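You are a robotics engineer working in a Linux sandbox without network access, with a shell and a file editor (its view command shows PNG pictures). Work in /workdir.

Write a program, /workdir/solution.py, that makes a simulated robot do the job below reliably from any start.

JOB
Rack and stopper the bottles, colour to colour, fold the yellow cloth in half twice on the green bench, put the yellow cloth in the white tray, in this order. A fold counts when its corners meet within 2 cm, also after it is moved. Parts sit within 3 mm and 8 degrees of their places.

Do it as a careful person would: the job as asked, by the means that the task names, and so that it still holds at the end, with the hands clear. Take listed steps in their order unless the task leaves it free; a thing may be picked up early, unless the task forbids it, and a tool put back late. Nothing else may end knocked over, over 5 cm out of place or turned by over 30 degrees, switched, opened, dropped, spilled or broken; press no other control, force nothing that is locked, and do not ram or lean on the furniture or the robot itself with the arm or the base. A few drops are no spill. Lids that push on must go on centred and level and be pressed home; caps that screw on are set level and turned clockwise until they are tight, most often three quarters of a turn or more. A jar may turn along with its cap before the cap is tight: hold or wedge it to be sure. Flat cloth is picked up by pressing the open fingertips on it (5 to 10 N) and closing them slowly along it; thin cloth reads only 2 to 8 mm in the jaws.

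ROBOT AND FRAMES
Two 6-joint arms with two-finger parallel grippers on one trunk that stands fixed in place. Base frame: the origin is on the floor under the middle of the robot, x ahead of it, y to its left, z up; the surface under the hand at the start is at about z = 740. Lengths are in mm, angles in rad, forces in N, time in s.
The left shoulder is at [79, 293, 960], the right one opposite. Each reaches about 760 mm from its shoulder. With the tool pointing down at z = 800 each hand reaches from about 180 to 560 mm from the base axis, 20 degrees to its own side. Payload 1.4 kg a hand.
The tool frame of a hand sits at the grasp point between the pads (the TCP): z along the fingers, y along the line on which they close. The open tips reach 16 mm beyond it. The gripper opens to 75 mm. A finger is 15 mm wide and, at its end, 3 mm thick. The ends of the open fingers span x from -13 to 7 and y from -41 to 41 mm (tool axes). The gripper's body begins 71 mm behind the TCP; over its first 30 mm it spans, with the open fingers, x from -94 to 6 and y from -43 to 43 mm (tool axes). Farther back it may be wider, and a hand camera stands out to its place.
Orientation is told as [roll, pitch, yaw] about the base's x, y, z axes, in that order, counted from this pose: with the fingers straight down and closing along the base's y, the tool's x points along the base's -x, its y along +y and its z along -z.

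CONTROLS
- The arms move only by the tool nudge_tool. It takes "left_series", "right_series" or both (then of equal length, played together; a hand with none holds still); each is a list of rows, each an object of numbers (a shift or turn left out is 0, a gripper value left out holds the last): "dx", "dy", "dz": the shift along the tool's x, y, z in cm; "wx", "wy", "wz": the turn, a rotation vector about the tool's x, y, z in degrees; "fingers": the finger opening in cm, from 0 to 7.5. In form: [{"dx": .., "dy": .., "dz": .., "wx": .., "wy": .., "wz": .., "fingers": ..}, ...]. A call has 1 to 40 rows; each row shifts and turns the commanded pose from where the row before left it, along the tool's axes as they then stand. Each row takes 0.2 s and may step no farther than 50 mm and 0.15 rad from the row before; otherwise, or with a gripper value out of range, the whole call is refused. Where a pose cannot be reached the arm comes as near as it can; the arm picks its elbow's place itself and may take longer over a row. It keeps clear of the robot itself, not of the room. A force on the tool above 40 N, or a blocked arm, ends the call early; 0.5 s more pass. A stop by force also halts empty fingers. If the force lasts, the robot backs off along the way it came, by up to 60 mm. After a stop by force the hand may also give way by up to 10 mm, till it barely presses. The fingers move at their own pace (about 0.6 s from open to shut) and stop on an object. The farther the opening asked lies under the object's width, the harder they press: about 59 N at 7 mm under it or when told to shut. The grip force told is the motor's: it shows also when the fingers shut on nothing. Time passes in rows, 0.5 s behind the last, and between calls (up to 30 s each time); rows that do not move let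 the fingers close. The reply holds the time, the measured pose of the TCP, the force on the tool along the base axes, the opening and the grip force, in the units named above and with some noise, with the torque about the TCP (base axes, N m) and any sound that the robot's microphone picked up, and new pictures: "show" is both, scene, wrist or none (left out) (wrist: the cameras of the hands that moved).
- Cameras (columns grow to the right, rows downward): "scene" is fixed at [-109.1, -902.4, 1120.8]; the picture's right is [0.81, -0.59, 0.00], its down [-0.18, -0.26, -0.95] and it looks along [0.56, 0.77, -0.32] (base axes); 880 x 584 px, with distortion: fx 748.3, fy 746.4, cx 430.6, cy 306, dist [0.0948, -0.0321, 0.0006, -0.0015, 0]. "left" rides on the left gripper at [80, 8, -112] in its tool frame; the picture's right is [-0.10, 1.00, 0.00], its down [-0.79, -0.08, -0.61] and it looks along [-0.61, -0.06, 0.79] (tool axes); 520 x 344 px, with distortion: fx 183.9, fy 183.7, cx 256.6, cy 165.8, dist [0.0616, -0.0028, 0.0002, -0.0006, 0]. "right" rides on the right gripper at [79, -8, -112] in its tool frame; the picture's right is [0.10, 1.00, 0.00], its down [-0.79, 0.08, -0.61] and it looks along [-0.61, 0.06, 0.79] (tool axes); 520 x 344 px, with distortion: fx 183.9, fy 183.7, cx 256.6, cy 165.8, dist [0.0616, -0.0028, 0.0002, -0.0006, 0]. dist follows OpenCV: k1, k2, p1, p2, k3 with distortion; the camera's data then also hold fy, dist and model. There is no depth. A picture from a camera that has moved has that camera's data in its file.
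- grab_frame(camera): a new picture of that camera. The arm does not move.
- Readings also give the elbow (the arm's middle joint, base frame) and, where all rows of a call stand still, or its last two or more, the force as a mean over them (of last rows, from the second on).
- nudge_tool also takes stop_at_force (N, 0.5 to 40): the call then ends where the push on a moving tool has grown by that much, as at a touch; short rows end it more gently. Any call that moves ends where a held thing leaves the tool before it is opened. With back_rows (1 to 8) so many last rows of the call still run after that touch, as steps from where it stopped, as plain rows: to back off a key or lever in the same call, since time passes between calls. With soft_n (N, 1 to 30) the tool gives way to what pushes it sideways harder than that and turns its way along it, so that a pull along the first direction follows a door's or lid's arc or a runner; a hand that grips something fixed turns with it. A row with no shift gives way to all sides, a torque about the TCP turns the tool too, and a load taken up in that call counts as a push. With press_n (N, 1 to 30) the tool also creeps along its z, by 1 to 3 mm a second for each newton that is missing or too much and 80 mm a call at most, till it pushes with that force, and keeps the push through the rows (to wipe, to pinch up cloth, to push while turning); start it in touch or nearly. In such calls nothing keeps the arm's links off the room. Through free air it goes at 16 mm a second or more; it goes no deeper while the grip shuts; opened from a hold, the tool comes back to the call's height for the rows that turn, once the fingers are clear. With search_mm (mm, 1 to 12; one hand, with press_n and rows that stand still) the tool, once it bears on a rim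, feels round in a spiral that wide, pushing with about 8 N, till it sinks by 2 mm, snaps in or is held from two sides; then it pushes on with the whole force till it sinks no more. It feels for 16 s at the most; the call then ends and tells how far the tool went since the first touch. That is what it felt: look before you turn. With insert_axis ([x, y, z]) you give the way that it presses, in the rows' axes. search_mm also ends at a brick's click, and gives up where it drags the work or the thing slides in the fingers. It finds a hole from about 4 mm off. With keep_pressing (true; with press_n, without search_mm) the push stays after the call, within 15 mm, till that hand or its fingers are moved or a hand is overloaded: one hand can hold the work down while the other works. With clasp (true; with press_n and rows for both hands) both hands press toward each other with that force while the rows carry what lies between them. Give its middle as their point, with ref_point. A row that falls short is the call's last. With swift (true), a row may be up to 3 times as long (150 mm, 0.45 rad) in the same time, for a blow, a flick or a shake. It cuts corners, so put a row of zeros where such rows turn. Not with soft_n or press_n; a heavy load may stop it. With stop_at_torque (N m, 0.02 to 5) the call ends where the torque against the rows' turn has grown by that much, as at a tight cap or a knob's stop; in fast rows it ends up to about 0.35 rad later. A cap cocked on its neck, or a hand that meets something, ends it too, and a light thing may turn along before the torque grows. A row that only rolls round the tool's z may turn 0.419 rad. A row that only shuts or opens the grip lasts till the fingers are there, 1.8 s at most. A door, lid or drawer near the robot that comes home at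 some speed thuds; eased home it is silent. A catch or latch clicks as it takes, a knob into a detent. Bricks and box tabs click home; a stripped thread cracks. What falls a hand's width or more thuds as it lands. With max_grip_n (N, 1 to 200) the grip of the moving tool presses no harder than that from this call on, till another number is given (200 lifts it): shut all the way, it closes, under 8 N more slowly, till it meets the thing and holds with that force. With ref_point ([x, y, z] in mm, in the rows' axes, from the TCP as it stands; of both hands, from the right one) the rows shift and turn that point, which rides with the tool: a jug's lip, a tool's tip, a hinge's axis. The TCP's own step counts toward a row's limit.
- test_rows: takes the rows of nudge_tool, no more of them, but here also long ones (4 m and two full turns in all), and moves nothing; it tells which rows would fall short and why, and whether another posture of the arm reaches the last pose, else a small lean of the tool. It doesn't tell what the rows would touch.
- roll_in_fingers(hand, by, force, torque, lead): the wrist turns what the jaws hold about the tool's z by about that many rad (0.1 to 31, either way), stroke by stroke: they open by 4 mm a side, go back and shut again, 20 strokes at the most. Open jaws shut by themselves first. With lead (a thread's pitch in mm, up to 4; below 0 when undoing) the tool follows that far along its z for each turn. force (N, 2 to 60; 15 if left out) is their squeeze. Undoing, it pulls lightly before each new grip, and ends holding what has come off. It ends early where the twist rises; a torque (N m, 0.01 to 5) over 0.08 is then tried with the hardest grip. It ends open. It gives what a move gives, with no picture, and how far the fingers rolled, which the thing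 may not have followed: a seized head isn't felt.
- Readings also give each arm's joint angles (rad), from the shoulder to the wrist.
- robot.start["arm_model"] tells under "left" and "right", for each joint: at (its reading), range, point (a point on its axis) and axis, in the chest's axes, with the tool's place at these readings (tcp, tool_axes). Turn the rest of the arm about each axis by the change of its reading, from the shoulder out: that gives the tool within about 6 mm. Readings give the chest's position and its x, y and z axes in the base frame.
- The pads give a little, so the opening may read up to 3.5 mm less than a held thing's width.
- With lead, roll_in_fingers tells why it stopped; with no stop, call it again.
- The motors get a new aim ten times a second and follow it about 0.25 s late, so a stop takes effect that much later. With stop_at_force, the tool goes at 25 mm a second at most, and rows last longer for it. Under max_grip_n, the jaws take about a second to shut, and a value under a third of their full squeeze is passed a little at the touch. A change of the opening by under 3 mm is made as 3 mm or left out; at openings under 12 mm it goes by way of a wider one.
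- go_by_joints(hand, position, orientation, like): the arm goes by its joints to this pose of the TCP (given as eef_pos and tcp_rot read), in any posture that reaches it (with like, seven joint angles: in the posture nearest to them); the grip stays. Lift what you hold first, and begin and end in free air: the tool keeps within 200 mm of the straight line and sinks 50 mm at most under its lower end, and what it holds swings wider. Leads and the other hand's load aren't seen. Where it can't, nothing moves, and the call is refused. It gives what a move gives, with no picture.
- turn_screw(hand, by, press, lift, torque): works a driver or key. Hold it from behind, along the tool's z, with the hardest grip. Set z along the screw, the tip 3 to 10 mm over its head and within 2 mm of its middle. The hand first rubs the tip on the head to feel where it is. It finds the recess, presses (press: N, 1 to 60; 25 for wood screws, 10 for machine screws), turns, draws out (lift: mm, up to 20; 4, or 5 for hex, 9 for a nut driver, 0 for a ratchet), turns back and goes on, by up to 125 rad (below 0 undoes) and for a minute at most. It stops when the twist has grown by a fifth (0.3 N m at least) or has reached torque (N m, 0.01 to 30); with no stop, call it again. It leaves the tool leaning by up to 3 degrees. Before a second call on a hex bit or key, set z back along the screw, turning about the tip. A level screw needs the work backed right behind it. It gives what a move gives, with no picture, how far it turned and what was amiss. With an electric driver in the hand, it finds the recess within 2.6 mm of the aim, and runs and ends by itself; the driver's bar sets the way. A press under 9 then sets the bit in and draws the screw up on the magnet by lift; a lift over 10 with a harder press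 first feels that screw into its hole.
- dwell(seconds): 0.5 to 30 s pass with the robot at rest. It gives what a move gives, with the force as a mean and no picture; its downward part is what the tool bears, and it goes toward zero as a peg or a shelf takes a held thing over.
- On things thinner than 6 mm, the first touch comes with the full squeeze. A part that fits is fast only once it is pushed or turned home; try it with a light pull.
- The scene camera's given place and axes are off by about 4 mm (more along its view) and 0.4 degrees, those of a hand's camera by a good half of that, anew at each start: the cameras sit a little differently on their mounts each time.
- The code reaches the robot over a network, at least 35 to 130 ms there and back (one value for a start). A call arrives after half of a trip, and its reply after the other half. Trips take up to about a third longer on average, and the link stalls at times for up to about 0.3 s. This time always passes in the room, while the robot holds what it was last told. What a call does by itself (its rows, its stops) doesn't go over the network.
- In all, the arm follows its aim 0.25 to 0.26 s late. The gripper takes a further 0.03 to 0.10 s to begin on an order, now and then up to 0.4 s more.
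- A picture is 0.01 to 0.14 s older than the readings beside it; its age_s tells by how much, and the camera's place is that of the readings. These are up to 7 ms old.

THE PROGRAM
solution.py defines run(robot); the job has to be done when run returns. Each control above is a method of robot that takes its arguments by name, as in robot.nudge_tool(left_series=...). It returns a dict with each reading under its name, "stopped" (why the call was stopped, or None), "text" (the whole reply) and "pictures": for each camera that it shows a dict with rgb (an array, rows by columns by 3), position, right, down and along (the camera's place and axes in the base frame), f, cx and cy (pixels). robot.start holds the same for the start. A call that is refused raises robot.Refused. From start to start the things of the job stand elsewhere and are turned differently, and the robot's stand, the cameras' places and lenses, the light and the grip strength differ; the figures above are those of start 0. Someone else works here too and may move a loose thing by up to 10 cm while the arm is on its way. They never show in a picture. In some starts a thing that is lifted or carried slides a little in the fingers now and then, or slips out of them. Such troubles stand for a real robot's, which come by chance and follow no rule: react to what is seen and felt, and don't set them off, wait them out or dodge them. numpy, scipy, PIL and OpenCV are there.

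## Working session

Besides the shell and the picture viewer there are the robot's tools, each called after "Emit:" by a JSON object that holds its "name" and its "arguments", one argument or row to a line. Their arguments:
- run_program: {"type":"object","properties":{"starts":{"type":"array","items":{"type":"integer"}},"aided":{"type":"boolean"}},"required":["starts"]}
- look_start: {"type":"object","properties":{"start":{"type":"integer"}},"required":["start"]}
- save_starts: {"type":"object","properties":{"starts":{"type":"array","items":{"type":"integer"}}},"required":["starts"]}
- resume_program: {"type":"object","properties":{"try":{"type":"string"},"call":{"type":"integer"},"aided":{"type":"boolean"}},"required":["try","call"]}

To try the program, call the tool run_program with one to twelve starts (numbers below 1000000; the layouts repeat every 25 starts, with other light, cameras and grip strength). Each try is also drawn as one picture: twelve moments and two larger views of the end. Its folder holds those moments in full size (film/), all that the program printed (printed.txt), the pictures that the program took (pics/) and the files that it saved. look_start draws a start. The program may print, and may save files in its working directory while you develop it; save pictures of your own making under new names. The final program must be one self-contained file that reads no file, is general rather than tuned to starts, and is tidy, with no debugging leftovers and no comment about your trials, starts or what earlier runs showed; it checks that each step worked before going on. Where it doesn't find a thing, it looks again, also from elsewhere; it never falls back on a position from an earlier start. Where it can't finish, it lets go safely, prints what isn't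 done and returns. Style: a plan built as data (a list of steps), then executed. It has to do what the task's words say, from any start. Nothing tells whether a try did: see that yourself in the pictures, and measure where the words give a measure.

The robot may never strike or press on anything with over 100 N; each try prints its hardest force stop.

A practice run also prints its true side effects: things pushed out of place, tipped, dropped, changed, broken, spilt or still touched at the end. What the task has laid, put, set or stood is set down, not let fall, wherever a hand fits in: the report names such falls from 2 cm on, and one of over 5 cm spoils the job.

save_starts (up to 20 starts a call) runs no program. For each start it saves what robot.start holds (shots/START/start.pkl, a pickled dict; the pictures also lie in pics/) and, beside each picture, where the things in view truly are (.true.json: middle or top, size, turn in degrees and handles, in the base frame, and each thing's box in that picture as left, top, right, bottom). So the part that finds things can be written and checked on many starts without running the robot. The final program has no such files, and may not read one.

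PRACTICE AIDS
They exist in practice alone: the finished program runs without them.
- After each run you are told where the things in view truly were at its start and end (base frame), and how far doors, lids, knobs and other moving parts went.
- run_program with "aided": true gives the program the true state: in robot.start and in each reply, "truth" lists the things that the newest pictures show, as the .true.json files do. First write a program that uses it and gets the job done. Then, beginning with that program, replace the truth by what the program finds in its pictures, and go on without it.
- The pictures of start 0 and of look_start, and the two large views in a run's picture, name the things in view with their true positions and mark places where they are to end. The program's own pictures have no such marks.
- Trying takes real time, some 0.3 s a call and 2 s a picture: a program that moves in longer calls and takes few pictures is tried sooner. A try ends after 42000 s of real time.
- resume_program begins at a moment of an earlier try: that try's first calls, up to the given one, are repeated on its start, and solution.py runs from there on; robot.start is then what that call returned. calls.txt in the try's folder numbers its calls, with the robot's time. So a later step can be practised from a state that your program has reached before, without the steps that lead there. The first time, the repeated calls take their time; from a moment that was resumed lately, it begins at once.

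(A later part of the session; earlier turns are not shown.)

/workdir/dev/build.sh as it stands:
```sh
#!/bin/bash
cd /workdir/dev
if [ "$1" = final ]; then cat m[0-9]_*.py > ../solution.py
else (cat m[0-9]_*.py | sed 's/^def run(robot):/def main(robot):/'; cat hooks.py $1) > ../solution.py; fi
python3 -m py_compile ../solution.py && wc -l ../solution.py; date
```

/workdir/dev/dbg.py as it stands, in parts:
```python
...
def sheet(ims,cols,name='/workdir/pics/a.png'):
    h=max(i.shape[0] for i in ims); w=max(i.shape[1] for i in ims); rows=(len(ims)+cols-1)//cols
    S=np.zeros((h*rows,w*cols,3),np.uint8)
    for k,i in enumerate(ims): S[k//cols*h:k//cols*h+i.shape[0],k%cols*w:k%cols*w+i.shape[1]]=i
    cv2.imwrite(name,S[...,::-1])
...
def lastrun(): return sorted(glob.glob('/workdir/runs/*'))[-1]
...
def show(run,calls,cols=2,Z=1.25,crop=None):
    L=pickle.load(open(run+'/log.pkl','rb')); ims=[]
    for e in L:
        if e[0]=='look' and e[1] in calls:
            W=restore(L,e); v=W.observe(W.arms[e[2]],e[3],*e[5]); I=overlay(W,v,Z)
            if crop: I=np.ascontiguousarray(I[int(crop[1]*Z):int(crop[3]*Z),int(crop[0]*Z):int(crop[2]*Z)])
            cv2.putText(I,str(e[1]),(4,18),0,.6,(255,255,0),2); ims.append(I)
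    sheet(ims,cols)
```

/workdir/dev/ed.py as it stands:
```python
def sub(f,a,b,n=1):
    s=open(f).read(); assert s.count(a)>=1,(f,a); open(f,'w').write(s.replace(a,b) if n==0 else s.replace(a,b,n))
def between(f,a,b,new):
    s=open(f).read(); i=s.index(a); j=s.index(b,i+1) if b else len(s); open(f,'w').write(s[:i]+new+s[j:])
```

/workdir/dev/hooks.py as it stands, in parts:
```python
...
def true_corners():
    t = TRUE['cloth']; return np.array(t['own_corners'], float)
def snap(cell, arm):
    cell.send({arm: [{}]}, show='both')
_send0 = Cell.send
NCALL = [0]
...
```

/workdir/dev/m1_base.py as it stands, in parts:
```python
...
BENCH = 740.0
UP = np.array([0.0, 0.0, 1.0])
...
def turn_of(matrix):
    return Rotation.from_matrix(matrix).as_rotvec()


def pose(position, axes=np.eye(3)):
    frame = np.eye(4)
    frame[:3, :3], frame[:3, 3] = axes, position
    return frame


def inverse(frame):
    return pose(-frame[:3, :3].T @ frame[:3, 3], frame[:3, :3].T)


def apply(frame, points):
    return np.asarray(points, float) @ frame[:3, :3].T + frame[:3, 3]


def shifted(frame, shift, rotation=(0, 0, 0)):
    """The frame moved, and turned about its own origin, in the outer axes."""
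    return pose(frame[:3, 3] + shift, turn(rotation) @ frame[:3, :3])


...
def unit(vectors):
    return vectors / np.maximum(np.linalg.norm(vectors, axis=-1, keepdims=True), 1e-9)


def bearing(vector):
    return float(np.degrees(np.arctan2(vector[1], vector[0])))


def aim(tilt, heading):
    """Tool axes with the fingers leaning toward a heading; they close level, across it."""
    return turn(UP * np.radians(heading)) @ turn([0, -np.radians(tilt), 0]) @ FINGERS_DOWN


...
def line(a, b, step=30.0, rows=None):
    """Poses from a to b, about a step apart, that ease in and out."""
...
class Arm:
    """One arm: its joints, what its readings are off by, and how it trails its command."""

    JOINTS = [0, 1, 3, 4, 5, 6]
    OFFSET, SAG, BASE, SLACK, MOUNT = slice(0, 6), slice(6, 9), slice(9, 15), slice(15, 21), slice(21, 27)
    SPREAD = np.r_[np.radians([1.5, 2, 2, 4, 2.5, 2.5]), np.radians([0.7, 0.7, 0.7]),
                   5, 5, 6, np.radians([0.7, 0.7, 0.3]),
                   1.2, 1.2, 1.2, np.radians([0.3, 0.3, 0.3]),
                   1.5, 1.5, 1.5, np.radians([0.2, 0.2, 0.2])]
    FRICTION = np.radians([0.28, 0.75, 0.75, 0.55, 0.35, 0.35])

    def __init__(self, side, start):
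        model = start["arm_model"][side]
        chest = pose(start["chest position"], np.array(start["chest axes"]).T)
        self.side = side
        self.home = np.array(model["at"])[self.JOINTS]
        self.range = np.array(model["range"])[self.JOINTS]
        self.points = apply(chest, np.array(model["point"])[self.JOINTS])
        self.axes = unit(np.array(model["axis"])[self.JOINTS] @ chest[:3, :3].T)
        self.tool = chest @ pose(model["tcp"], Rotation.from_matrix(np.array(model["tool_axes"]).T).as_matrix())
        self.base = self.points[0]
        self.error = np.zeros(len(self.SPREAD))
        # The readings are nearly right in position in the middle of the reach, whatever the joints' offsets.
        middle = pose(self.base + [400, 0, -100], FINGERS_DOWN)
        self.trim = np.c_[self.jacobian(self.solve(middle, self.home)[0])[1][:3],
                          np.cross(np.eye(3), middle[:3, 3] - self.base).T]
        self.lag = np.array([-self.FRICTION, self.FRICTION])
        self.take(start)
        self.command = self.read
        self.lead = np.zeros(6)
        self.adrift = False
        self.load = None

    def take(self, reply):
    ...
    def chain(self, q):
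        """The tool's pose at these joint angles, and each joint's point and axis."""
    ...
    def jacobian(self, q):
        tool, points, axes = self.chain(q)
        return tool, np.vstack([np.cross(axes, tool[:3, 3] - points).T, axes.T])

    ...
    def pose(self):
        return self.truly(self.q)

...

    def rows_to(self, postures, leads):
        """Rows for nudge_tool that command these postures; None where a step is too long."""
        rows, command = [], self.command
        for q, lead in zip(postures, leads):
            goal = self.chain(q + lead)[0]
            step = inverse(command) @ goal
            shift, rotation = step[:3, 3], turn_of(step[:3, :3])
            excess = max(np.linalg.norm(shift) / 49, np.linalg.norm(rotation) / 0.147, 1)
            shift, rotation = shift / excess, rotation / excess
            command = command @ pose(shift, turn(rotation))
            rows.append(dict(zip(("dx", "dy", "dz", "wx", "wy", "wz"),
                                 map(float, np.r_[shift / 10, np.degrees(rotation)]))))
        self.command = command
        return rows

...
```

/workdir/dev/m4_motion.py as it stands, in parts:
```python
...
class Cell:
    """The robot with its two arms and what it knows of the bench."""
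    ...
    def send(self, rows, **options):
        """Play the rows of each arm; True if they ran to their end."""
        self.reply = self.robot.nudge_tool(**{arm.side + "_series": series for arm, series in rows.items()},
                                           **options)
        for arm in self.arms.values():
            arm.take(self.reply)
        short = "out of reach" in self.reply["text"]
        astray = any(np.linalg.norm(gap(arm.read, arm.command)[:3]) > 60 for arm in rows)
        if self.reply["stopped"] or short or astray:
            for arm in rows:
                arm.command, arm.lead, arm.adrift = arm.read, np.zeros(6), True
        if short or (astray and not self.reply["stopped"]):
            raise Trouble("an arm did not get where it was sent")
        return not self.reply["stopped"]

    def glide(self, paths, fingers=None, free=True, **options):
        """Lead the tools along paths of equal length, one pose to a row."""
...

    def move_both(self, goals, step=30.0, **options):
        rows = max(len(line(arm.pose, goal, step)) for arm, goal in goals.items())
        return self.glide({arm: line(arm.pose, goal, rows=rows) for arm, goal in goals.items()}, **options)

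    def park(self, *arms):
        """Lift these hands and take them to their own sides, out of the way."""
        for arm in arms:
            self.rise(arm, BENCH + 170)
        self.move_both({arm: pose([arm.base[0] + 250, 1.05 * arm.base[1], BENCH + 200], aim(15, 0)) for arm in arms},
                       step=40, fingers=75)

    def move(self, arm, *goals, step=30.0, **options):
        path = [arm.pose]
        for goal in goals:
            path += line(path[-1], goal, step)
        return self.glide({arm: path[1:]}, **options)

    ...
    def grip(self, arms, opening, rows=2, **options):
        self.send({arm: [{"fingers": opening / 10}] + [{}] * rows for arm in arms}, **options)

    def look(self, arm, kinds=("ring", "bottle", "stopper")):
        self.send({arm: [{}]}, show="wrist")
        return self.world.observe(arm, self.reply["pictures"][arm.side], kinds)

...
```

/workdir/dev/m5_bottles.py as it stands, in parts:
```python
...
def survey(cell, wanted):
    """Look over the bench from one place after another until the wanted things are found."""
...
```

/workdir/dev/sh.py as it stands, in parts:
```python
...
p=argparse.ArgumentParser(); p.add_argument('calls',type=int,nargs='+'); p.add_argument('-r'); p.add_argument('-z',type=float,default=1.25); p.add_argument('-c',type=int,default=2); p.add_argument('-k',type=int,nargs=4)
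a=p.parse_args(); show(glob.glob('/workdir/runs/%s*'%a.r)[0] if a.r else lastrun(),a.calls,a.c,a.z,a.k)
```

```bash
cd /workdir && cat > dev/p.sh <<'E'
#!/bin/bash
# print the log of the last (or given) run
d=$(ls -d /workdir/runs/${1:-}* | tail -1); grep -v '^$' $d/printed.txt | cut -c1-${2:-200}
E
chmod +x dev/p.sh; dev/p.sh | tail -62
```

```text
#6 12s move<survey:884 L[461.3 340.5 926.7] t22 w75.0 F[-6. -2. -2.] 
#7 13s look<survey:885 L[461.3 340.7 926.5] t22 w75.0 F[-4.  0. -2.] 
   seen XXXXXXXXX. corr [-1.5 -0.9 -1.7] [0.1 0.1 0.2] 
#8 15s move L[383.7 178.3 907.3] t0 w75.0 F[-2.  2. -1.] 
===== pinch [384. 178.] 0 0 32
#9 17s move<pinch_try:1099 L[384.6 176.7 816.5] t0 w32.5 F[-2.  1.  2.] 
#10 18s look<pinch_try:1099 L[384.6 177.2 816.6] t0 w32.5 F[-0.  0.  1.] 
   seen XXX.X...X. corr [ 1.5 -0.2 -0.4] [ 0.1 -0.2  0.3] 
#11 20s move<pinch_try:1100 L[383.7 178.2 764.7] t0 w32.5 F[-0. -2.  2.] 
#12 21s snap<pinch_try:1100 L[383.6 178.2 764.7] t0 w32.5 F[ 0. -0.  2.] 
#13 23s pinch_try L[383.4 178.1 759.1] t0 w32.5 F[-2.  1.  9.] 
   CLOTH [[367, -126, 741], [664, -129, 742], [662, 210, 741], [364, 206, 743]] 
tip [383.3 178.2 743.1]
#14 31s pinch_try L[383.7 177.6 758.9] t0 w7.0 F[-2.  3. 10.] 
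   CLOTH [[345, -105, 741], [643, -121, 742], [651, 216, 741], [364, 193, 741]] 
tip [383.6 177.5 742.9] cmd-read [-4.2  2.  -0.3]
#15 34s pinch_try L[379.6 179.  777.4] t1 w6.6 F[ 2. -1. -2.] 
   CLOTH [[345, -104, 741], [642, -120, 742], [651, 217, 741], [359, 190, 745]] 
tip [379.4 178.9 761.4] cmd-read [ -0.1   0.7 -18.8]
#16 36s move<pinch_try:1109 L[391.  167.5 828. ] t0 w6.6 F[ 1.  1. -2.] 
   CLOTH [[345, -104, 741], [642, -120, 742], [650, 218, 741], [371, 177, 794]] 
#17 36s snap<pinch_try:1109 L[391.2 167.6 828.3] t0 w6.6 F[ 1.  0. -2.] 
#18 39s move<pinch_try:1110 L[382.5 178.5 764. ] t0 w6.6 F[ 0. -0.  3.] 
   CLOTH [[343, -102, 741], [640, -120, 742], [651, 218, 741], [360, 192, 741]] 
#19 40s snap<pinch_try:1110 L[382.4 178.5 764.1] t0 w6.6 F[-0. -1.  3.] 
   CLOTH [[342, -102, 741], [640, -120, 742], [651, 218, 741], [360, 192, 741]] 
#20 41s grip<pinch_try:1111 L[381.5 179.  763.9] t0 w31.6 F[ 0. -0.  1.] 
   CLOTH [[343, -102, 741], [640, -120, 742], [651, 218, 741], [358, 207, 746]] 
#21 42s snap<pinch_try:1111 L[381.4 179.  763.9] t0 w31.6 F[ 0. -0.  1.] 
#22 44s move<pinch_try:1112 L[382.7 179.  816.9] t0 w31.6 F[-4.  1. -1.] 
   CLOTH [[343, -102, 741], [640, -120, 742], [651, 218, 741], [357, 213, 745]] 
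#23 45s snap<pinch_try:1112 L[383.2 178.8 817.3] t0 w31.6 F[ 0.  1. -2.] 
#24 48s move L[634.7 181.1 857.1] t31 w31.6 F[-6.  2. -1.] 
===== pinch [642. 182.] 30 0 32
#25 49s move<pinch_try:1099 L[630.2 182.7 815.7] t30 w31.6 F[ 2. -1.  2.] 
#26 50s look<pinch_try:1099 L[630.2 182.8 815.8] t30 w31.6 F[ 0. -0.  1.] 
   seen ...X.X.... corr [-2.4 -0.5 -3.1] [-0.1  0.1  0.4] 
#27 52s move<pinch_try:1100 L[631.4 183.6 760.9] t29 w31.6 F[-2. -0.  1.] 
#28 53s snap<pinch_try:1100 L[631.3 183.7 760.9] t29 w31.6 F[-1.  1.  2.] 
#29 56s pinch_try L[655.3 180.2 756.8] t32 w31.6 F[-10.   2.   6.] 
   CLOTH [[348, -86, 741], [643, -125, 742], [677, 213, 741], [386, 237, 744]] 
tip [663.8 180.1 743.3]
#30 60s pinch_try L[678.3 178.5 755.2] t35 w2.2 F[-8.  2.  9.] 
   CLOTH [[369, -70, 741], [665, -110, 742], [702, 186, 741], [416, 251, 742]] 
tip [687.4 178.3 742.1] cmd-read [-46.1   7.7 -11.3]
#31 62s pinch_try L[654.4 181.8 758.8] t34 w2.2 F[ 6. -1.  2.] 
   CLOTH [[370, -70, 741], [667, -106, 741], [681, 188, 741], [416, 251, 742]] 
tip [663.2 181.7 745.5] cmd-read [-22.5   4.5 -14.2]
#32 65s move<pinch_try:1109 L[605.6 175.8 800.5] t24 w2.2 F[-5.  2. -2.] 
   CLOTH [[370, -71, 741], [668, -92, 741], [629, 187, 775], [416, 251, 742]] 
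#33 66s snap<pinch_try:1109 L[605.9 175.9 800.9] t25 w2.2 F[-0. -0. -2.] 
   CLOTH [[370, -71, 741], [668, -92, 741], [629, 187, 776], [416, 251, 742]] 
#34 68s move<pinch_try:1110 L[620.5 185.4 757.8] t27 w2.2 F[-4. -1.  4.] 
   CLOTH [[370, -71, 741], [668, -96, 742], [645, 193, 741], [416, 251, 742]] 
#35 69s snap<pinch_try:1110 L[620.5 185.4 757.8] t27 w2.2 F[-3. -1.  6.] 
#36 70s grip<pinch_try:1111 L[622.1 186.5 757.7] t27 w32.1 F[-1. -0.  6.] 
   CLOTH [[370, -71, 741], [668, -98, 742], [644, 218, 742], [416, 251, 742]] 
#37 71s snap<pinch_try:1111 L[622.1 186.5 757.5] t27 w32.1 F[-3.  0.  7.] 
#38 74s move<pinch_try:1112 L[621.  184.5 797.1] t26 w32.1 F[-2.  0. -2.] 
   CLOTH [[370, -71, 741], [668, -98, 742], [639, 215, 741], [416, 251, 742]] 
#39 74s snap<pinch_try:1112 L[621.  184.4 797.1] t26 w32.1 F[-1.  0. -2.] 
real time 157
```

```bash
cd /workdir/dev && cat > raw.py <<'E'
from dbg import *
import argparse
p=argparse.ArgumentParser(); p.add_argument('calls',type=int,nargs='+'); p.add_argument('-r'); p.add_argument('-z',type=float,default=1); p.add_argument('-c',type=int,default=3); p.add_argument('-k',type=int,nargs=4); p.add_argument('-m',default='left')
a=p.parse_args(); run=glob.glob('/workdir/runs/%s*'%a.r)[0] if a.r else lastrun()
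L=pickle.load(open(run+'/log.pkl','rb')); ims=[]
for n in a.calls:
  for m in a.m.split(','):
    for e in L:
        pic=e[4].get(m) if e[0]=='send' else e[3] if e[0]=='look' and e[2]==m else None
        if e[1]==n and pic is not None:
            I=np.array(pic['rgb'])
            if a.k: I=I[a.k[1]:a.k[3],a.k[0]:a.k[2]]
            I=cv2.resize(I,None,fx=a.z,fy=a.z,interpolation=cv2.INTER_CUBIC); cv2.putText(I,'%d %s'%(n,m[0]),(4,18),0,.6,(255,0,0),2); ims.append(I); break
sheet(ims,a.c)
E
python3 raw.py 12 14 17 19 21 23 28 30 33 37 39 -k 110 20 410 220 -z 1.1 -c 4; cp ../pics/a.png ../pics/b.png;  python3 raw.py 12 14 17 23 30 33 -m scene -k 150 180 700 520 -z 0.8 -c 3
```

```text
(no output)
```

View /workdir/pics/b.png

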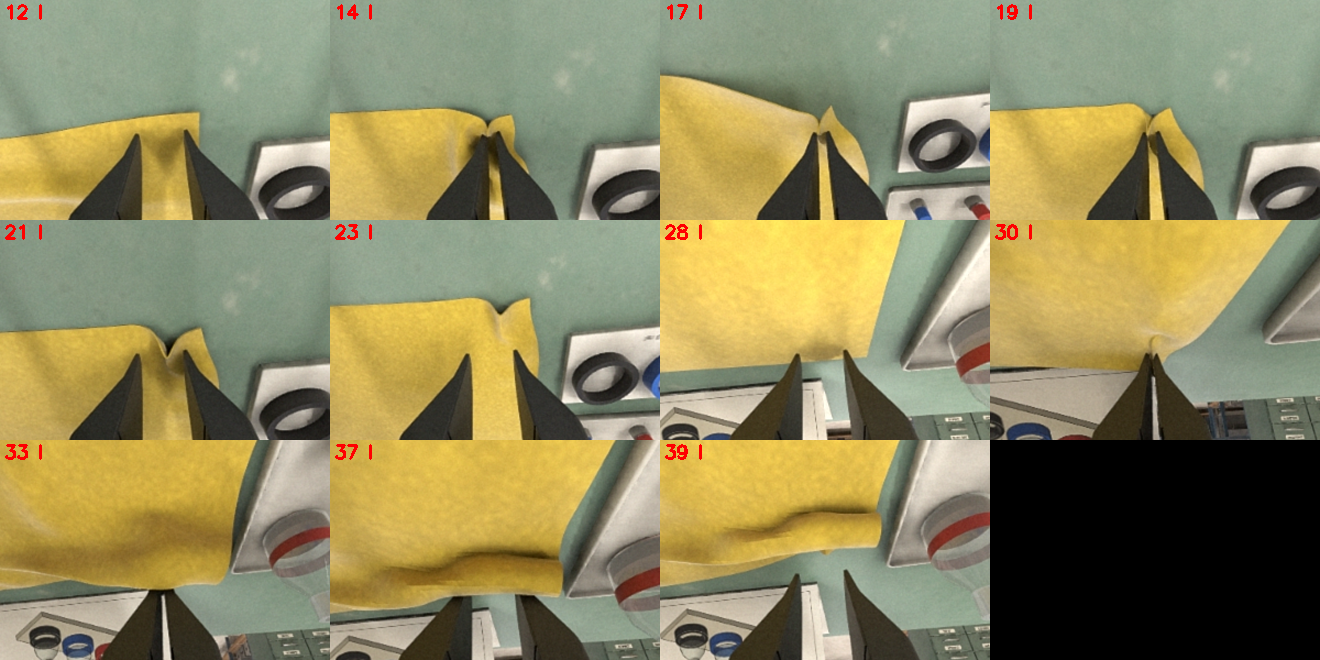

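View /workdir/pics/a.png

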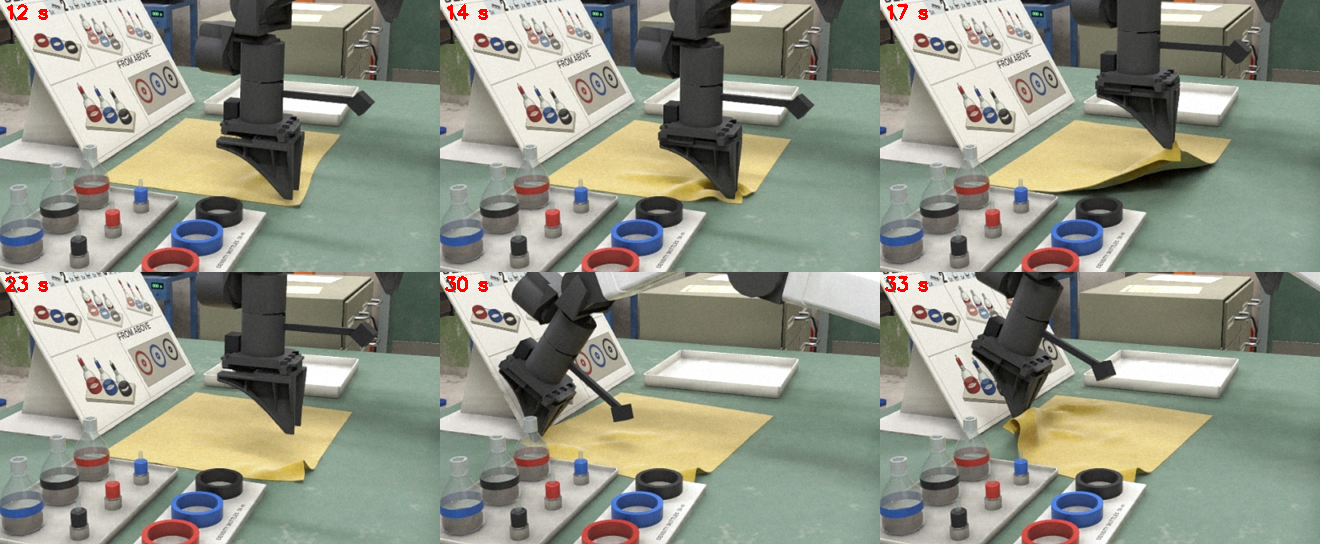

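```bash
cd /workdir/dev
python3 - <<'E'
from ed import *
sub('m1_base.py','''    FRICTION = np''','''    STIFFNESS = np.array([80e3, 80e3, 80e3, 40e3, 10e3, 10e3])
    FRICTION = np''')
sub('m1_base.py','''    def rows_to(self, postures, leads):
        """Rows for nudge_tool that command these postures; None where a step is too long."""
        rows, command = [], self.command
        for q, lead in zip(postures, leads):
            goal = self.chain(q + lead)[0]
''','''    def rows_to(self, postures, leads):
        """Rows for nudge_tool that command these postures, with the push changing evenly to the one wanted."""
        rows, command = [], self.command
        pushes = np.linspace(self.push, self.push_wanted, len(postures) + 1)[1:]
        self.push = self.push_wanted
        for q, lead, push in zip(postures, leads, pushes):
            goal = self.chain(q + lead - push * self.jacobian(q)[1][2] / self.STIFFNESS)[0]
''')
sub('m1_base.py','''        self.adrift = False
''','''        self.adrift = False
        self.push = self.push_wanted = 0.0
''')
sub('m4_motion.py','''                arm.command, arm.lead, arm.adrift = arm.read, np.zeros(6), True
''','''                arm.command, arm.lead, arm.adrift = arm.read, np.zeros(6), True
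                arm.push = arm.push_wanted = 0.0
''')
sub('m4_motion.py','def move_both(self, goals, step=30.0, **options):\n        rows = max(','def move_both(self, goals, step=30.0, rows=None, **options):\n        rows = rows or max(')
sub('hooks.py',"""def snap(cell, arm):
    cell.send({arm: [{}]}, show='both')""","""def snap(cell, *arms):
    cell.send({arm: [{}] for arm in arms}, show='both')""")
E
cat > x_cloth.py <<'E'
TIP = np.array([0, 0, 16.0])
def tip_pose(xy, h, heading, tilt=0):
    axes = aim(tilt, heading); return pose(np.r_[xy[:2], BENCH + h] - axes @ TIP, axes)
def tips(arms): print('tips', [apply(a.pose, TIP) for a in arms])
def press(cell, spots, force, opening, h=2):
    cell.move_both({a: tip_pose(xy, 40, hd) for a, (xy, hd) in spots.items()}, fingers=opening)
    cell.move_both({a: tip_pose(xy, h + 8, hd) for a, (xy, hd) in spots.items()}, step=10)
    cell.move_both({a: tip_pose(xy, h - 1, hd) for a, (xy, hd) in spots.items()}, step=4, free=False)
    for a in spots: a.push_wanted = force
    cell.send({a: a.rows_to([a.q] * 4, [a.lead] * 4) for a in spots}); tips(spots)
def unpress(cell, arms, h):
    for a in arms: a.push_wanted = 0
    cell.send({a: a.rows_to([a.q] * 3, [a.lead] * 3) for a in arms})
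    cell.move_both({a: shifted(a.pose, UP * h) for a in arms}, step=10)
def pinch(cell, spots, opening, force=7, h=2):
    press(cell, spots, force, opening, h)
    cell.send({a: [{'fingers': float(w) / 10} for w in list(np.arange(opening - 5, 5, -5)) + [0]] + [{}] * 2 for a in spots}, max_grip_n=200, show='both')
    tips(spots)
def lay(cell, arms, way, length, h_end=8, base=0):
    """from hanging at height length+15"""
    paths = {}
    for a in arms:
        p0 = a.pose; z0 = apply(p0, TIP)[2] - BENCH - base
        p1 = shifted(p0, way * 35 + UP * (length - 10 - z0)); p2 = shifted(p1, way * 1.05 * (length - 10 - h_end) + UP * (h_end - length + 10))
        paths[a] = line(p0, p1, rows=6) + line(p1, p2, rows=22)
    cell.glide(paths)
def calibrate(cell):
    W = cell.world; L, R = cell.left, cell.right
    cell.park(L, R)
    survey(cell, [t for t in W.things.values() if t.kind != 'tray'])
    yc = W['blue ring'].place[1] - 320
    ALL = ('ring', 'bottle', 'stopper', 'tray')
    cell.move(L, pose([400, yc + 40, BENCH + 200], aim(10, -40))); cell.look(L, ALL)
    cell.move(L, pose([230, 440, BENCH + 200], aim(10, 20)))
    for x, y, z, t, h in [(420, yc - 330, 220, 10, 0), (480, yc - 260, 170, 15, -40), (400, yc - 380, 150, 0, 40), (360, yc - 120, 150, 0, 80), (360, yc + 20, 200, 20, 45)]:
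        cell.move(R, pose([x, y, BENCH + z], aim(t, h))); cell.look(R, ALL); print(W['white tray'].place)
    cell.park(L, R)
E
cat > e5b.py <<'E'
def main(robot):
    cell = Cell(robot); W = cell.world; L, R = cell.left, cell.right
    calibrate(cell)
    snap(cell, L, R); C = true_corners()
    print('===== drag')
    spots = {L: (C[3, :2] + [25, -50], -20), R: (C[0, :2] + [25, 50], 20)}
    cell.move_both({a: tip_pose(xy, 150, hd) for a, (xy, hd) in spots.items()})
    press(cell, spots, 4, 20)
    cell.move_both({a: tip_pose(xy + [-125, 0], 1, hd) for a, (xy, hd) in spots.items()}, step=12, free=False); tips(spots)
    unpress(cell, spots, 60); snap(cell, L, R); C = true_corners()
    print('===== fold 1')
    ml, mr = (C[3] + C[2])[:2] / 2, (C[0] + C[1])[:2] / 2; u = unit(ml - mr); b = bearing(u)
    spots = {L: (ml - 45 * u, b - 180), R: (mr + 45 * u, b)}
    cell.move_both({a: tip_pose(xy, 100, hd) for a, (xy, hd) in spots.items()}); snap(cell, L, R)
    pinch(cell, spots, 30)
    unpress(cell, spots, 30); snap(cell, L, R)
    cell.move_both({a: tip_pose(xy, 170, hd) for a, (xy, hd) in spots.items()}, step=12); snap(cell, L, R)
    cell.move_both({a: tip_pose(xy + [-150, 0], 170, hd) for a, (xy, hd) in spots.items()}, step=12); snap(cell, L, R)
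    lay(cell, spots, np.array([1., 0, 0]), 145); snap(cell, L, R)
    cell.grip(spots, 24); snap(cell, L, R)
    cell.move_both({a: shifted(a.pose, UP * 120) for a in spots}, step=12); snap(cell, L, R)
    cell.park(L, R); snap(cell, L, R)
E
cat x_cloth.py e5b.py > e5.py; ./build.sh e5.py
```

```text
1157 ../solution.py
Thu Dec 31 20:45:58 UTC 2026
```

Emit:
{"name": "run_program", "arguments": {
  "starts": [5],
  "aided": true
}}

```text
start 5: the program ran to its end; ended at 65 s after 28 calls; force stops 0; side effects: bottle cloth is still touched; picture: runs/008_start5/film.png
truly, at the start (base frame, mm): bottle rack middle [440.0, 360.0, 753.0], turned -90.0 degrees; red density bottle middle [620.0, 288.0, 783.0], turned -90.0 degrees; red stopper middle [550.0, 360.0, 765.0], turned -90.0 degrees; blue density bottle middle [620.0, 432.0, 783.0], turned -90.0 degrees; blue stopper middle [550.0, 288.0, 765.0], turned -90.0 degrees; black density bottle middle [620.0, 360.0, 783.0], turned -90.0 degrees; black stopper middle [550.0, 432.0, 765.0], turned -90.0 degrees; yellow cloth middle [514.0, 40.0, 741.0], its own corners [[367.0, -126.0, 741.0], [664.0, -129.0, 742.0], [662.0, 210.0, 741.0], [364.0, 206.0, 746.0]], 100% lying open; green bench top [520.0, 40.0, 740.0], turned -90.0 degrees; cloth tray top [510.0, -290.0, 744.0], turned -90.0 degrees; white tray middle [510.0, -290.0, 752.0], turned -90.0 degrees
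truly, at the end (base frame, mm): bottle rack middle [440.0, 360.0, 753.0], turned -90.0 degrees; red density bottle middle [620.0, 288.0, 783.0], turned -90.0 degrees; red stopper middle [550.0, 360.0, 765.0], turned -90.0 degrees; blue density bottle middle [620.0, 432.0, 783.0], turned -90.0 degrees; blue stopper middle [550.0, 288.0, 765.0], turned -90.0 degrees; black density bottle middle [620.0, 360.0, 783.0], turned -90.0 degrees; black stopper middle [550.0, 432.0, 765.0], turned -90.0 degrees; yellow cloth middle [410.0, 33.0, 741.0], its own corners [[254.0, -125.0, 741.0], [552.0, -143.0, 742.0], [566.0, 195.0, 741.0], [267.0, 201.0, 746.0]], 100% lying open; green bench top [520.0, 40.0, 740.0], turned -90.0 degrees; cloth tray top [510.0, -290.0, 744.0], turned -90.0 degrees; white tray middle [510.0, -290.0, 752.0], turned -90.0 degrees; bottle tray middle [590.0, 360.0, 748.0], turned -90.0 degrees
```

```bash
cd /workdir && dev/p.sh | tail -n +11 | cut -c1-190
```

```text
#7 13s look<survey:890<calibrate:1128 L[460.9 340.6 925.7] t22 w75.0 F[-3. -0. -0.] 
   seen XXXXXXXXX. corr [-1.8 -1.3 -1.7] [0.  0.3 0.2] 
#8 16s move<calibrate:1131 L[399.3  80.7 941.9] t10 w75.0 F[ 2. -1.  1.] 
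#9 17s look<calibrate:1131 L[399.2  80.6 941.7] t10 w75.0 F[-2.  2. -0.] 
   seen ...X...X.. corr [0.3 1.4 0.8] [-0.  -0.1  0.1] 
#10 23s move<calibrate:1132 L[228.7 439.4 937.6] t10 w75.0 F[-2. -3. -2.] 
#11 25s move<calibrate:1134 R[ 420.8 -288.9  959.5] t10 w75.0 F[-6. -1. -2.] 
#12 25s look<calibrate:1134 R[ 420.9 -288.8  959.6] t10 w75.0 F[-3. -1. -2.] 
   seen ...X...... corr [ 0.8 -0.6  2.3] [-0.2 -0.5 -1.4] 
[  0.   0. 740.   0.]
#13 30s move<calibrate:1134 R[ 479.9 -218.7  911.1] t15 w75.0 F[-6. -3. -2.] 
#14 31s look<calibrate:1134 R[ 480.7 -218.7  911. ] t15 w75.0 F[-4. -1. -0.] 
   seen .......... corr [-0.  0. -0.] [0. 0. 0.] 
[  0.   0. 740.   0.]
#15 38s move<calibrate:1134 R[ 397.9 -340.   886.8] t1 w75.0 F[ 4.  1. -0.] 
#16 38s look<calibrate:1134 R[ 398.  -340.   886.9] t1 w75.0 F[ 4. -0.  0.] 
   seen XXX......X corr [-0.4 -1.4 -5. ] [ 0.9  0.6 -0.2] 
[ 513.4 -292.7  740.     0. ]
#17 43s move<calibrate:1134 R[362.1 -78.3 891.2] t0 w75.0 F[-2. -1. -0.] 
#18 44s look<calibrate:1134 R[362.  -78.3 891.2] t0 w75.0 F[-2. -2.  0.] 
   seen .......... corr [-0.   0.   0.1] [-0. -0. -0.] 
[ 513.4 -292.7  740.     0. ]
#19 47s move<calibrate:1134 R[359.6  62.9 940.5] t20 w75.0 F[-4. -5. -2.] 
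#20 48s look<calibrate:1134 R[359.6  62.9 940.7] t20 w75.0 F[-1. -3.  0.] 
   seen ..XXXXXXX. corr [ 2.5 -3.  -1.6] [-1.6  0.9  0.1] 
[ 513.8 -292.3  740.1    0. ]
#21 51s move_both<park:833<calibrate:1135 L[309.7 315.2 939.7] t15 w75.0 F[-5.  1. -3.] R[ 308.6 -315.9  940.6] t15 w75.0 F[3. 1. 0.] 
#22 52s snap L[310.5 315.1 939.4] t15 w75.0 F[-2.  0. -1.] R[ 308.6 -316.   940.6] t15 w75.0 F[4. 1. 2.] 
===== drag
#23 55s move_both L[390.  155.8 907.5] t1 w75.0 F[-4.  2. -2.] R[392.2 -76.  906.1] t0 w75.0 F[-5. -4. -2.] 
#24 57s move_both<press:1104 L[387.7 155.  796.8] t0 w19.7 F[-0.  0.  1.] R[390.9 -75.1 796.4] t0 w20.2 F[2. 1. 0.] 
#25 59s move_both<press:1105 L[388.4 156.5 766. ] t0 w19.7 F[0. 0. 1.] R[391.7 -75.5 767.4] t0 w20.2 F[-1. -0.  0.] 
#26 61s move_both<press:1106 L[387.7 156.3 761.7] t0 w19.7 F[-1.  1.  5.] R[390.2 -76.6 756.8] t0 w20.2 F[-0. -0.  2.] 
#27 62s press L[387.1 156.  761.6] t0 w19.7 F[ 0. -0.  6.] R[390.2 -76.7 756.3] t0 w20.2 F[2. 1. 6.] 
tips [array([387. , 156. , 745.6]), array([390.2, -76.7, 740.3])]
Traceback (most recent call last):
  File "solution.py", line 1094, in run
    try: main(robot)
         ~~~~^^^^^^^
  File "solution.py", line 1144, in main
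    cell.move_both({a: tip_pose(xy + [-125, 0], 1, hd) for a, (xy, hd) in spots.items()}, step=12, free=False); tips(spots)
    ~~~~~~~~~~~~~~^^^^^^^^^^^^^^^^^^^^^^^^^^^^^^^^^^^^^^^^^^^^^^^^^^^^^^^^^^^^^^^^^^^^^^^^^^^^^^^^^^^^^^^^^^^^
  File "solution.py", line 827, in move_both
    return self.glide({arm: line(arm.pose, goal, rows=rows) for arm, goal in goals.items()}, **options)
           ~~~~~~~~~~^^^^^^^^^^^^^^^^^^^^^^^^^^^^^^^^^^^^^^^^^^^^^^^^^^^^^^^^^^^^^^^^^^^^^^^^^^^^^^^^^^
  File "solution.py", line 818, in glide
    if not self.send(rows, **options):
           ~~~~~~~~~^^^^^^^^^^^^^^^^^
  File "solution.py", line 1060, in _send
    t = time.time(); ok = _send0(self, rows, **o); NCALL[0] += 1
                          ~~~~~~^^^^^^^^^^^^^^^^^
  File "solution.py", line 803, in send
    raise Trouble("an arm did not get where it was sent")
<run_path>.Trouble: an arm did not get where it was sent
real time 78
```

```bash
cd /workdir/dev && python3 - <<'E'
from ed import *
sub('hooks.py',"    t = time.time(); ok = _send0(self, rows, **o); NCALL[0] += 1\n","""    NCALL[0] += 1
    try: ok = _send0(self, rows, **o)
    except Trouble:
        print('#%d TROUBLE' % NCALL[0], [a.pose[:3, 3] for a in rows], [l for l in self.reply['text'].split('\\n') if 'reach' in l]); raise
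""")
E
cat > e6b.py <<'E'
def row_to(a, b):
    s = inverse(a) @ b
    return dict(zip(("dx", "dy", "dz", "wx", "wy", "wz"), map(float, np.r_[s[:3, 3] / 10, np.degrees(turn_of(s[:3, :3]))])))
def main(robot):
    cell = Cell(robot); L, R = cell.left, cell.right
    cell.park(L, R)
    out = []
    def test(goals):
        ser = {}
        for a, gs in goals.items():
            cur = a.command; ser[a.side + '_series'] = []
            for g in gs: ser[a.side + '_series'].append(row_to(cur, g)); cur = g
        r = robot.test_rows(**ser); return r['text'] if isinstance(r, dict) else str(r)
    print(test({L: [tip_pose([265, 156], 1, -20)], R: [tip_pose([265, -76], 1, 20)]}))
    print('---- single')
    for hd in (0, 45, 90):
        for y in (-400, -300, -200, -100, 0, 60):
            res = []
            for x in (160, 190, 220, 250, 280, 310):
                t = test({R: [tip_pose([330, y], 100, hd), tip_pose([x, y], 5, hd)]}); res.append(t); out.append((hd, y, x, t))
            print(hd, y, [('ok' if 'short' not in t else t[t.find('('):][:50]) for t in res])
    print('---- both')
    for hd in (0, 20, 90):
        for yc in (-160, -60, 40):
            for x in (250, 320, 400):
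                res = []
                for d in (170, 150, 130, 115, 100, 80):
                    t = test({L: [tip_pose([x, yc + 200], 100, -hd), tip_pose([x, yc + d], 5, -hd)], R: [tip_pose([x, yc - 200], 100, hd), tip_pose([x, yc - d], 5, hd)]}); res.append(t); out.append((hd, yc, x, d, t))
                print(hd, yc, x, [('ok' if 'short' not in t else 'other' if 'other arm' in t else 'X') for t in res])
    pickle.dump(out, open('tests.pkl', 'wb'))
E
cat x_cloth.py e6b.py > e6.py; ./build.sh e6.py; python3 sh.py -r 008 9 12 14 16 18 20 -z 0.85 -c 3
```

```text
1168 ../solution.py
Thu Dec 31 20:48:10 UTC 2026
```

Emit:
{"name": "run_program", "arguments": {
  "starts": [5],
  "aided": true
}}

```text
start 5: the program ran to its end; ended at 18 s after 272 calls; force stops 0; side effects: none; picture: runs/009_start5/film.png
truly, at the start (base frame, mm): bottle rack middle [440.0, 360.0, 753.0], turned -90.0 degrees; red density bottle middle [620.0, 288.0, 783.0], turned -90.0 degrees; red stopper middle [550.0, 360.0, 765.0], turned -90.0 degrees; blue density bottle middle [620.0, 432.0, 783.0], turned -90.0 degrees; blue stopper middle [550.0, 288.0, 765.0], turned -90.0 degrees; black density bottle middle [620.0, 360.0, 783.0], turned -90.0 degrees; black stopper middle [550.0, 432.0, 765.0], turned -90.0 degrees; yellow cloth middle [514.0, 40.0, 741.0], its own corners [[367.0, -126.0, 741.0], [664.0, -129.0, 742.0], [662.0, 210.0, 741.0], [364.0, 206.0, 746.0]], 100% lying open; green bench top [520.0, 40.0, 740.0], turned -90.0 degrees; cloth tray top [510.0, -290.0, 744.0], turned -90.0 degrees; white tray middle [510.0, -290.0, 752.0], turned -90.0 degrees
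truly, at the end (base frame, mm): bottle rack middle [440.0, 360.0, 753.0], turned -90.0 degrees; red density bottle middle [620.0, 288.0, 783.0], turned -90.0 degrees; red stopper middle [550.0, 360.0, 765.0], turned -90.0 degrees; blue density bottle middle [620.0, 432.0, 783.0], turned -90.0 degrees; blue stopper middle [550.0, 288.0, 765.0], turned -90.0 degrees; black density bottle middle [620.0, 360.0, 783.0], turned -90.0 degrees; black stopper middle [550.0, 432.0, 765.0], turned -90.0 degrees; yellow cloth middle [514.0, 40.0, 741.0], its own corners [[367.0, -126.0, 741.0], [664.0, -129.0, 742.0], [662.0, 210.0, 741.0], [364.0, 206.0, 746.0]], 100% lying open; green bench top [520.0, 40.0, 740.0], turned -90.0 degrees; cloth tray top [510.0, -290.0, 744.0], turned -90.0 degrees; white tray middle [510.0, -290.0, 752.0], turned -90.0 degrees; bottle tray middle [590.0, 360.0, 748.0], turned -90.0 degrees
```

```bash
cd /workdir && dev/p.sh "" 330
```

```text
#1 3s move_both<park:833 L[308.  315.5 935.4] t14 w75.0 F[-1.  1. -1.] R[ 308.4 -315.7  939.7] t15 w75.0 F[3. 1. 2.] 
   CLOTH [[367, -126, 741], [664, -129, 742], [662, 210, 741], [364, 206, 746]] {'centre': [514.0, 40.0, 741.0], 'corners': [[662.0, 210.0, 741.0], [364.0, 206.0, 746.0], [367.0, -126.0, 741.0], [664.0, -129.0, 742.0]], 'top_z': 752.0, 'lies_open': 1.0}
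every row is in reach
---- single
0 -400 ["(row 2: the arm would meet the robot's body; short", 'ok', 'ok', 'ok', 'ok', 'ok']
0 -300 ["(row 2: the arm would meet the robot's body; short", "(row 2: the arm would meet the robot's body; short", 'ok', 'ok', 'ok', 'ok']
0 -200 ["(row 2: the arm would meet the robot's body; short", 'ok', 'ok', 'ok', 'ok', 'ok']
0 -100 ["(row 2: the arm would meet the robot's body; short", 'ok', 'ok', 'ok', 'ok', 'ok']
0 0 ["(row 2: the arm would meet the robot's body; short", 'ok', 'ok', 'ok', 'ok', 'ok']
0 60 ["(row 2: the arm would meet the robot's body; short", 'ok', 'ok', 'ok', 'ok', 'ok']
45 -400 ["(row 2: the arm would meet the robot's body; short", "(row 2: the arm would meet the robot's body; short", 'ok', 'ok', 'ok', 'ok']
45 -300 ["(row 2: the arm would meet the robot's body; short", "(row 2: the arm would meet the robot's body; short", 'ok', 'ok', 'ok', 'ok']
45 -200 ["(row 2: the arm would meet the robot's body; short", "(row 2: the arm would meet the robot's body; short", 'ok', 'ok', 'ok', 'ok']
45 -100 ["(row 2: the arm would meet the robot's body; short", "(row 2: the arm would meet the robot's body; short", 'ok', 'ok', 'ok', 'ok']
45 0 ["(row 2: the arm would meet the robot's body; short", "(row 2: the arm would meet the robot's body; short", 'ok', 'ok', 'ok', 'ok']
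45 60 ["(row 2: the arm would meet the robot's body; short", "(row 2: the arm would meet the robot's body; short", 'ok', 'ok', 'ok', 'ok']
90 -400 ["(row 2: the arm would meet the robot's body; short", "(row 2: the arm would meet the robot's body; short", "(row 2: the arm would meet the robot's body; short", 'ok', 'ok', 'ok']
90 -300 ["(row 2: the arm would meet the robot's body; short", "(row 2: the arm would meet the robot's body; short", "(row 2: the arm would meet the robot's body; short", 'ok', 'ok', 'ok']
90 -200 ["(row 2: the arm would meet the robot's body; short", "(row 2: the arm would meet the robot's body; short", "(row 2: the arm would meet the robot's body; short", 'ok', 'ok', 'ok']
90 -100 ["(row 2: the arm would meet the robot's body; short", "(row 2: the arm would meet the robot's body; short", "(row 2: the arm would meet the robot's body; short", 'ok', 'ok', 'ok']
90 0 ["(row 2: the arm would meet the robot's body; short", "(row 2: the arm would meet the robot's body; short", "(row 2: the arm would meet the robot's body; short", 'ok', 'ok', 'ok']
90 60 ["(row 2: the arm would meet the robot's body; short", "(row 2: the arm would meet the robot's body; short", "(row 2: the arm would meet the robot's body; short", 'ok', 'ok', 'ok']
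---- both
0 -160 250 ['ok', 'ok', 'ok', 'ok', 'ok', 'ok']
0 -160 320 ['ok', 'ok', 'ok', 'ok', 'ok', 'ok']
0 -160 400 ['ok', 'ok', 'ok', 'ok', 'ok', 'X']
0 -60 250 ['ok', 'ok', 'ok', 'ok', 'ok', 'ok']
0 -60 320 ['ok', 'ok', 'ok', 'ok', 'ok', 'ok']
0 -60 400 ['ok', 'ok', 'ok', 'ok', 'ok', 'ok']
0 40 250 ['ok', 'ok', 'ok', 'ok', 'ok', 'ok']
0 40 320 ['ok', 'ok', 'ok', 'ok', 'ok', 'ok']
0 40 400 ['ok', 'ok', 'ok', 'ok', 'ok', 'ok']
20 -160 250 ['ok', 'ok', 'ok', 'ok', 'ok', 'other']
20 -160 320 ['ok', 'ok', 'ok', 'ok', 'ok', 'ok']
20 -160 400 ['ok', 'ok', 'ok', 'ok', 'ok', 'X']
20 -60 250 ['ok', 'ok', 'ok', 'ok', 'ok', 'other']
20 -60 320 ['ok', 'ok', 'ok', 'ok', 'ok', 'other']
20 -60 400 ['ok', 'ok', 'ok', 'ok', 'ok', 'other']
20 40 250 ['ok', 'ok', 'ok', 'ok', 'ok', 'other']
20 40 320 ['ok', 'ok', 'ok', 'ok', 'ok', 'other']
20 40 400 ['ok', 'ok', 'ok', 'ok', 'ok', 'ok']
90 -160 250 ['ok', 'ok', 'ok', 'ok', 'other', 'other']
90 -160 320 ['ok', 'ok', 'ok', 'ok', 'other', 'other']
90 -160 400 ['ok', 'ok', 'ok', 'ok', 'other', 'other']
90 -60 250 ['ok', 'ok', 'ok', 'other', 'other', 'other']
90 -60 320 ['ok', 'ok', 'ok', 'ok', 'other', 'other']
90 -60 400 ['ok', 'ok', 'ok', 'ok', 'other', 'ok']
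90 40 250 ['ok', 'ok', 'ok', 'other', 'other', 'other']
90 40 320 ['ok', 'ok', 'ok', 'ok', 'other', 'other']
90 40 400 ['ok', 'ok', 'ok', 'other', 'other', 'ok']
real time 32
```

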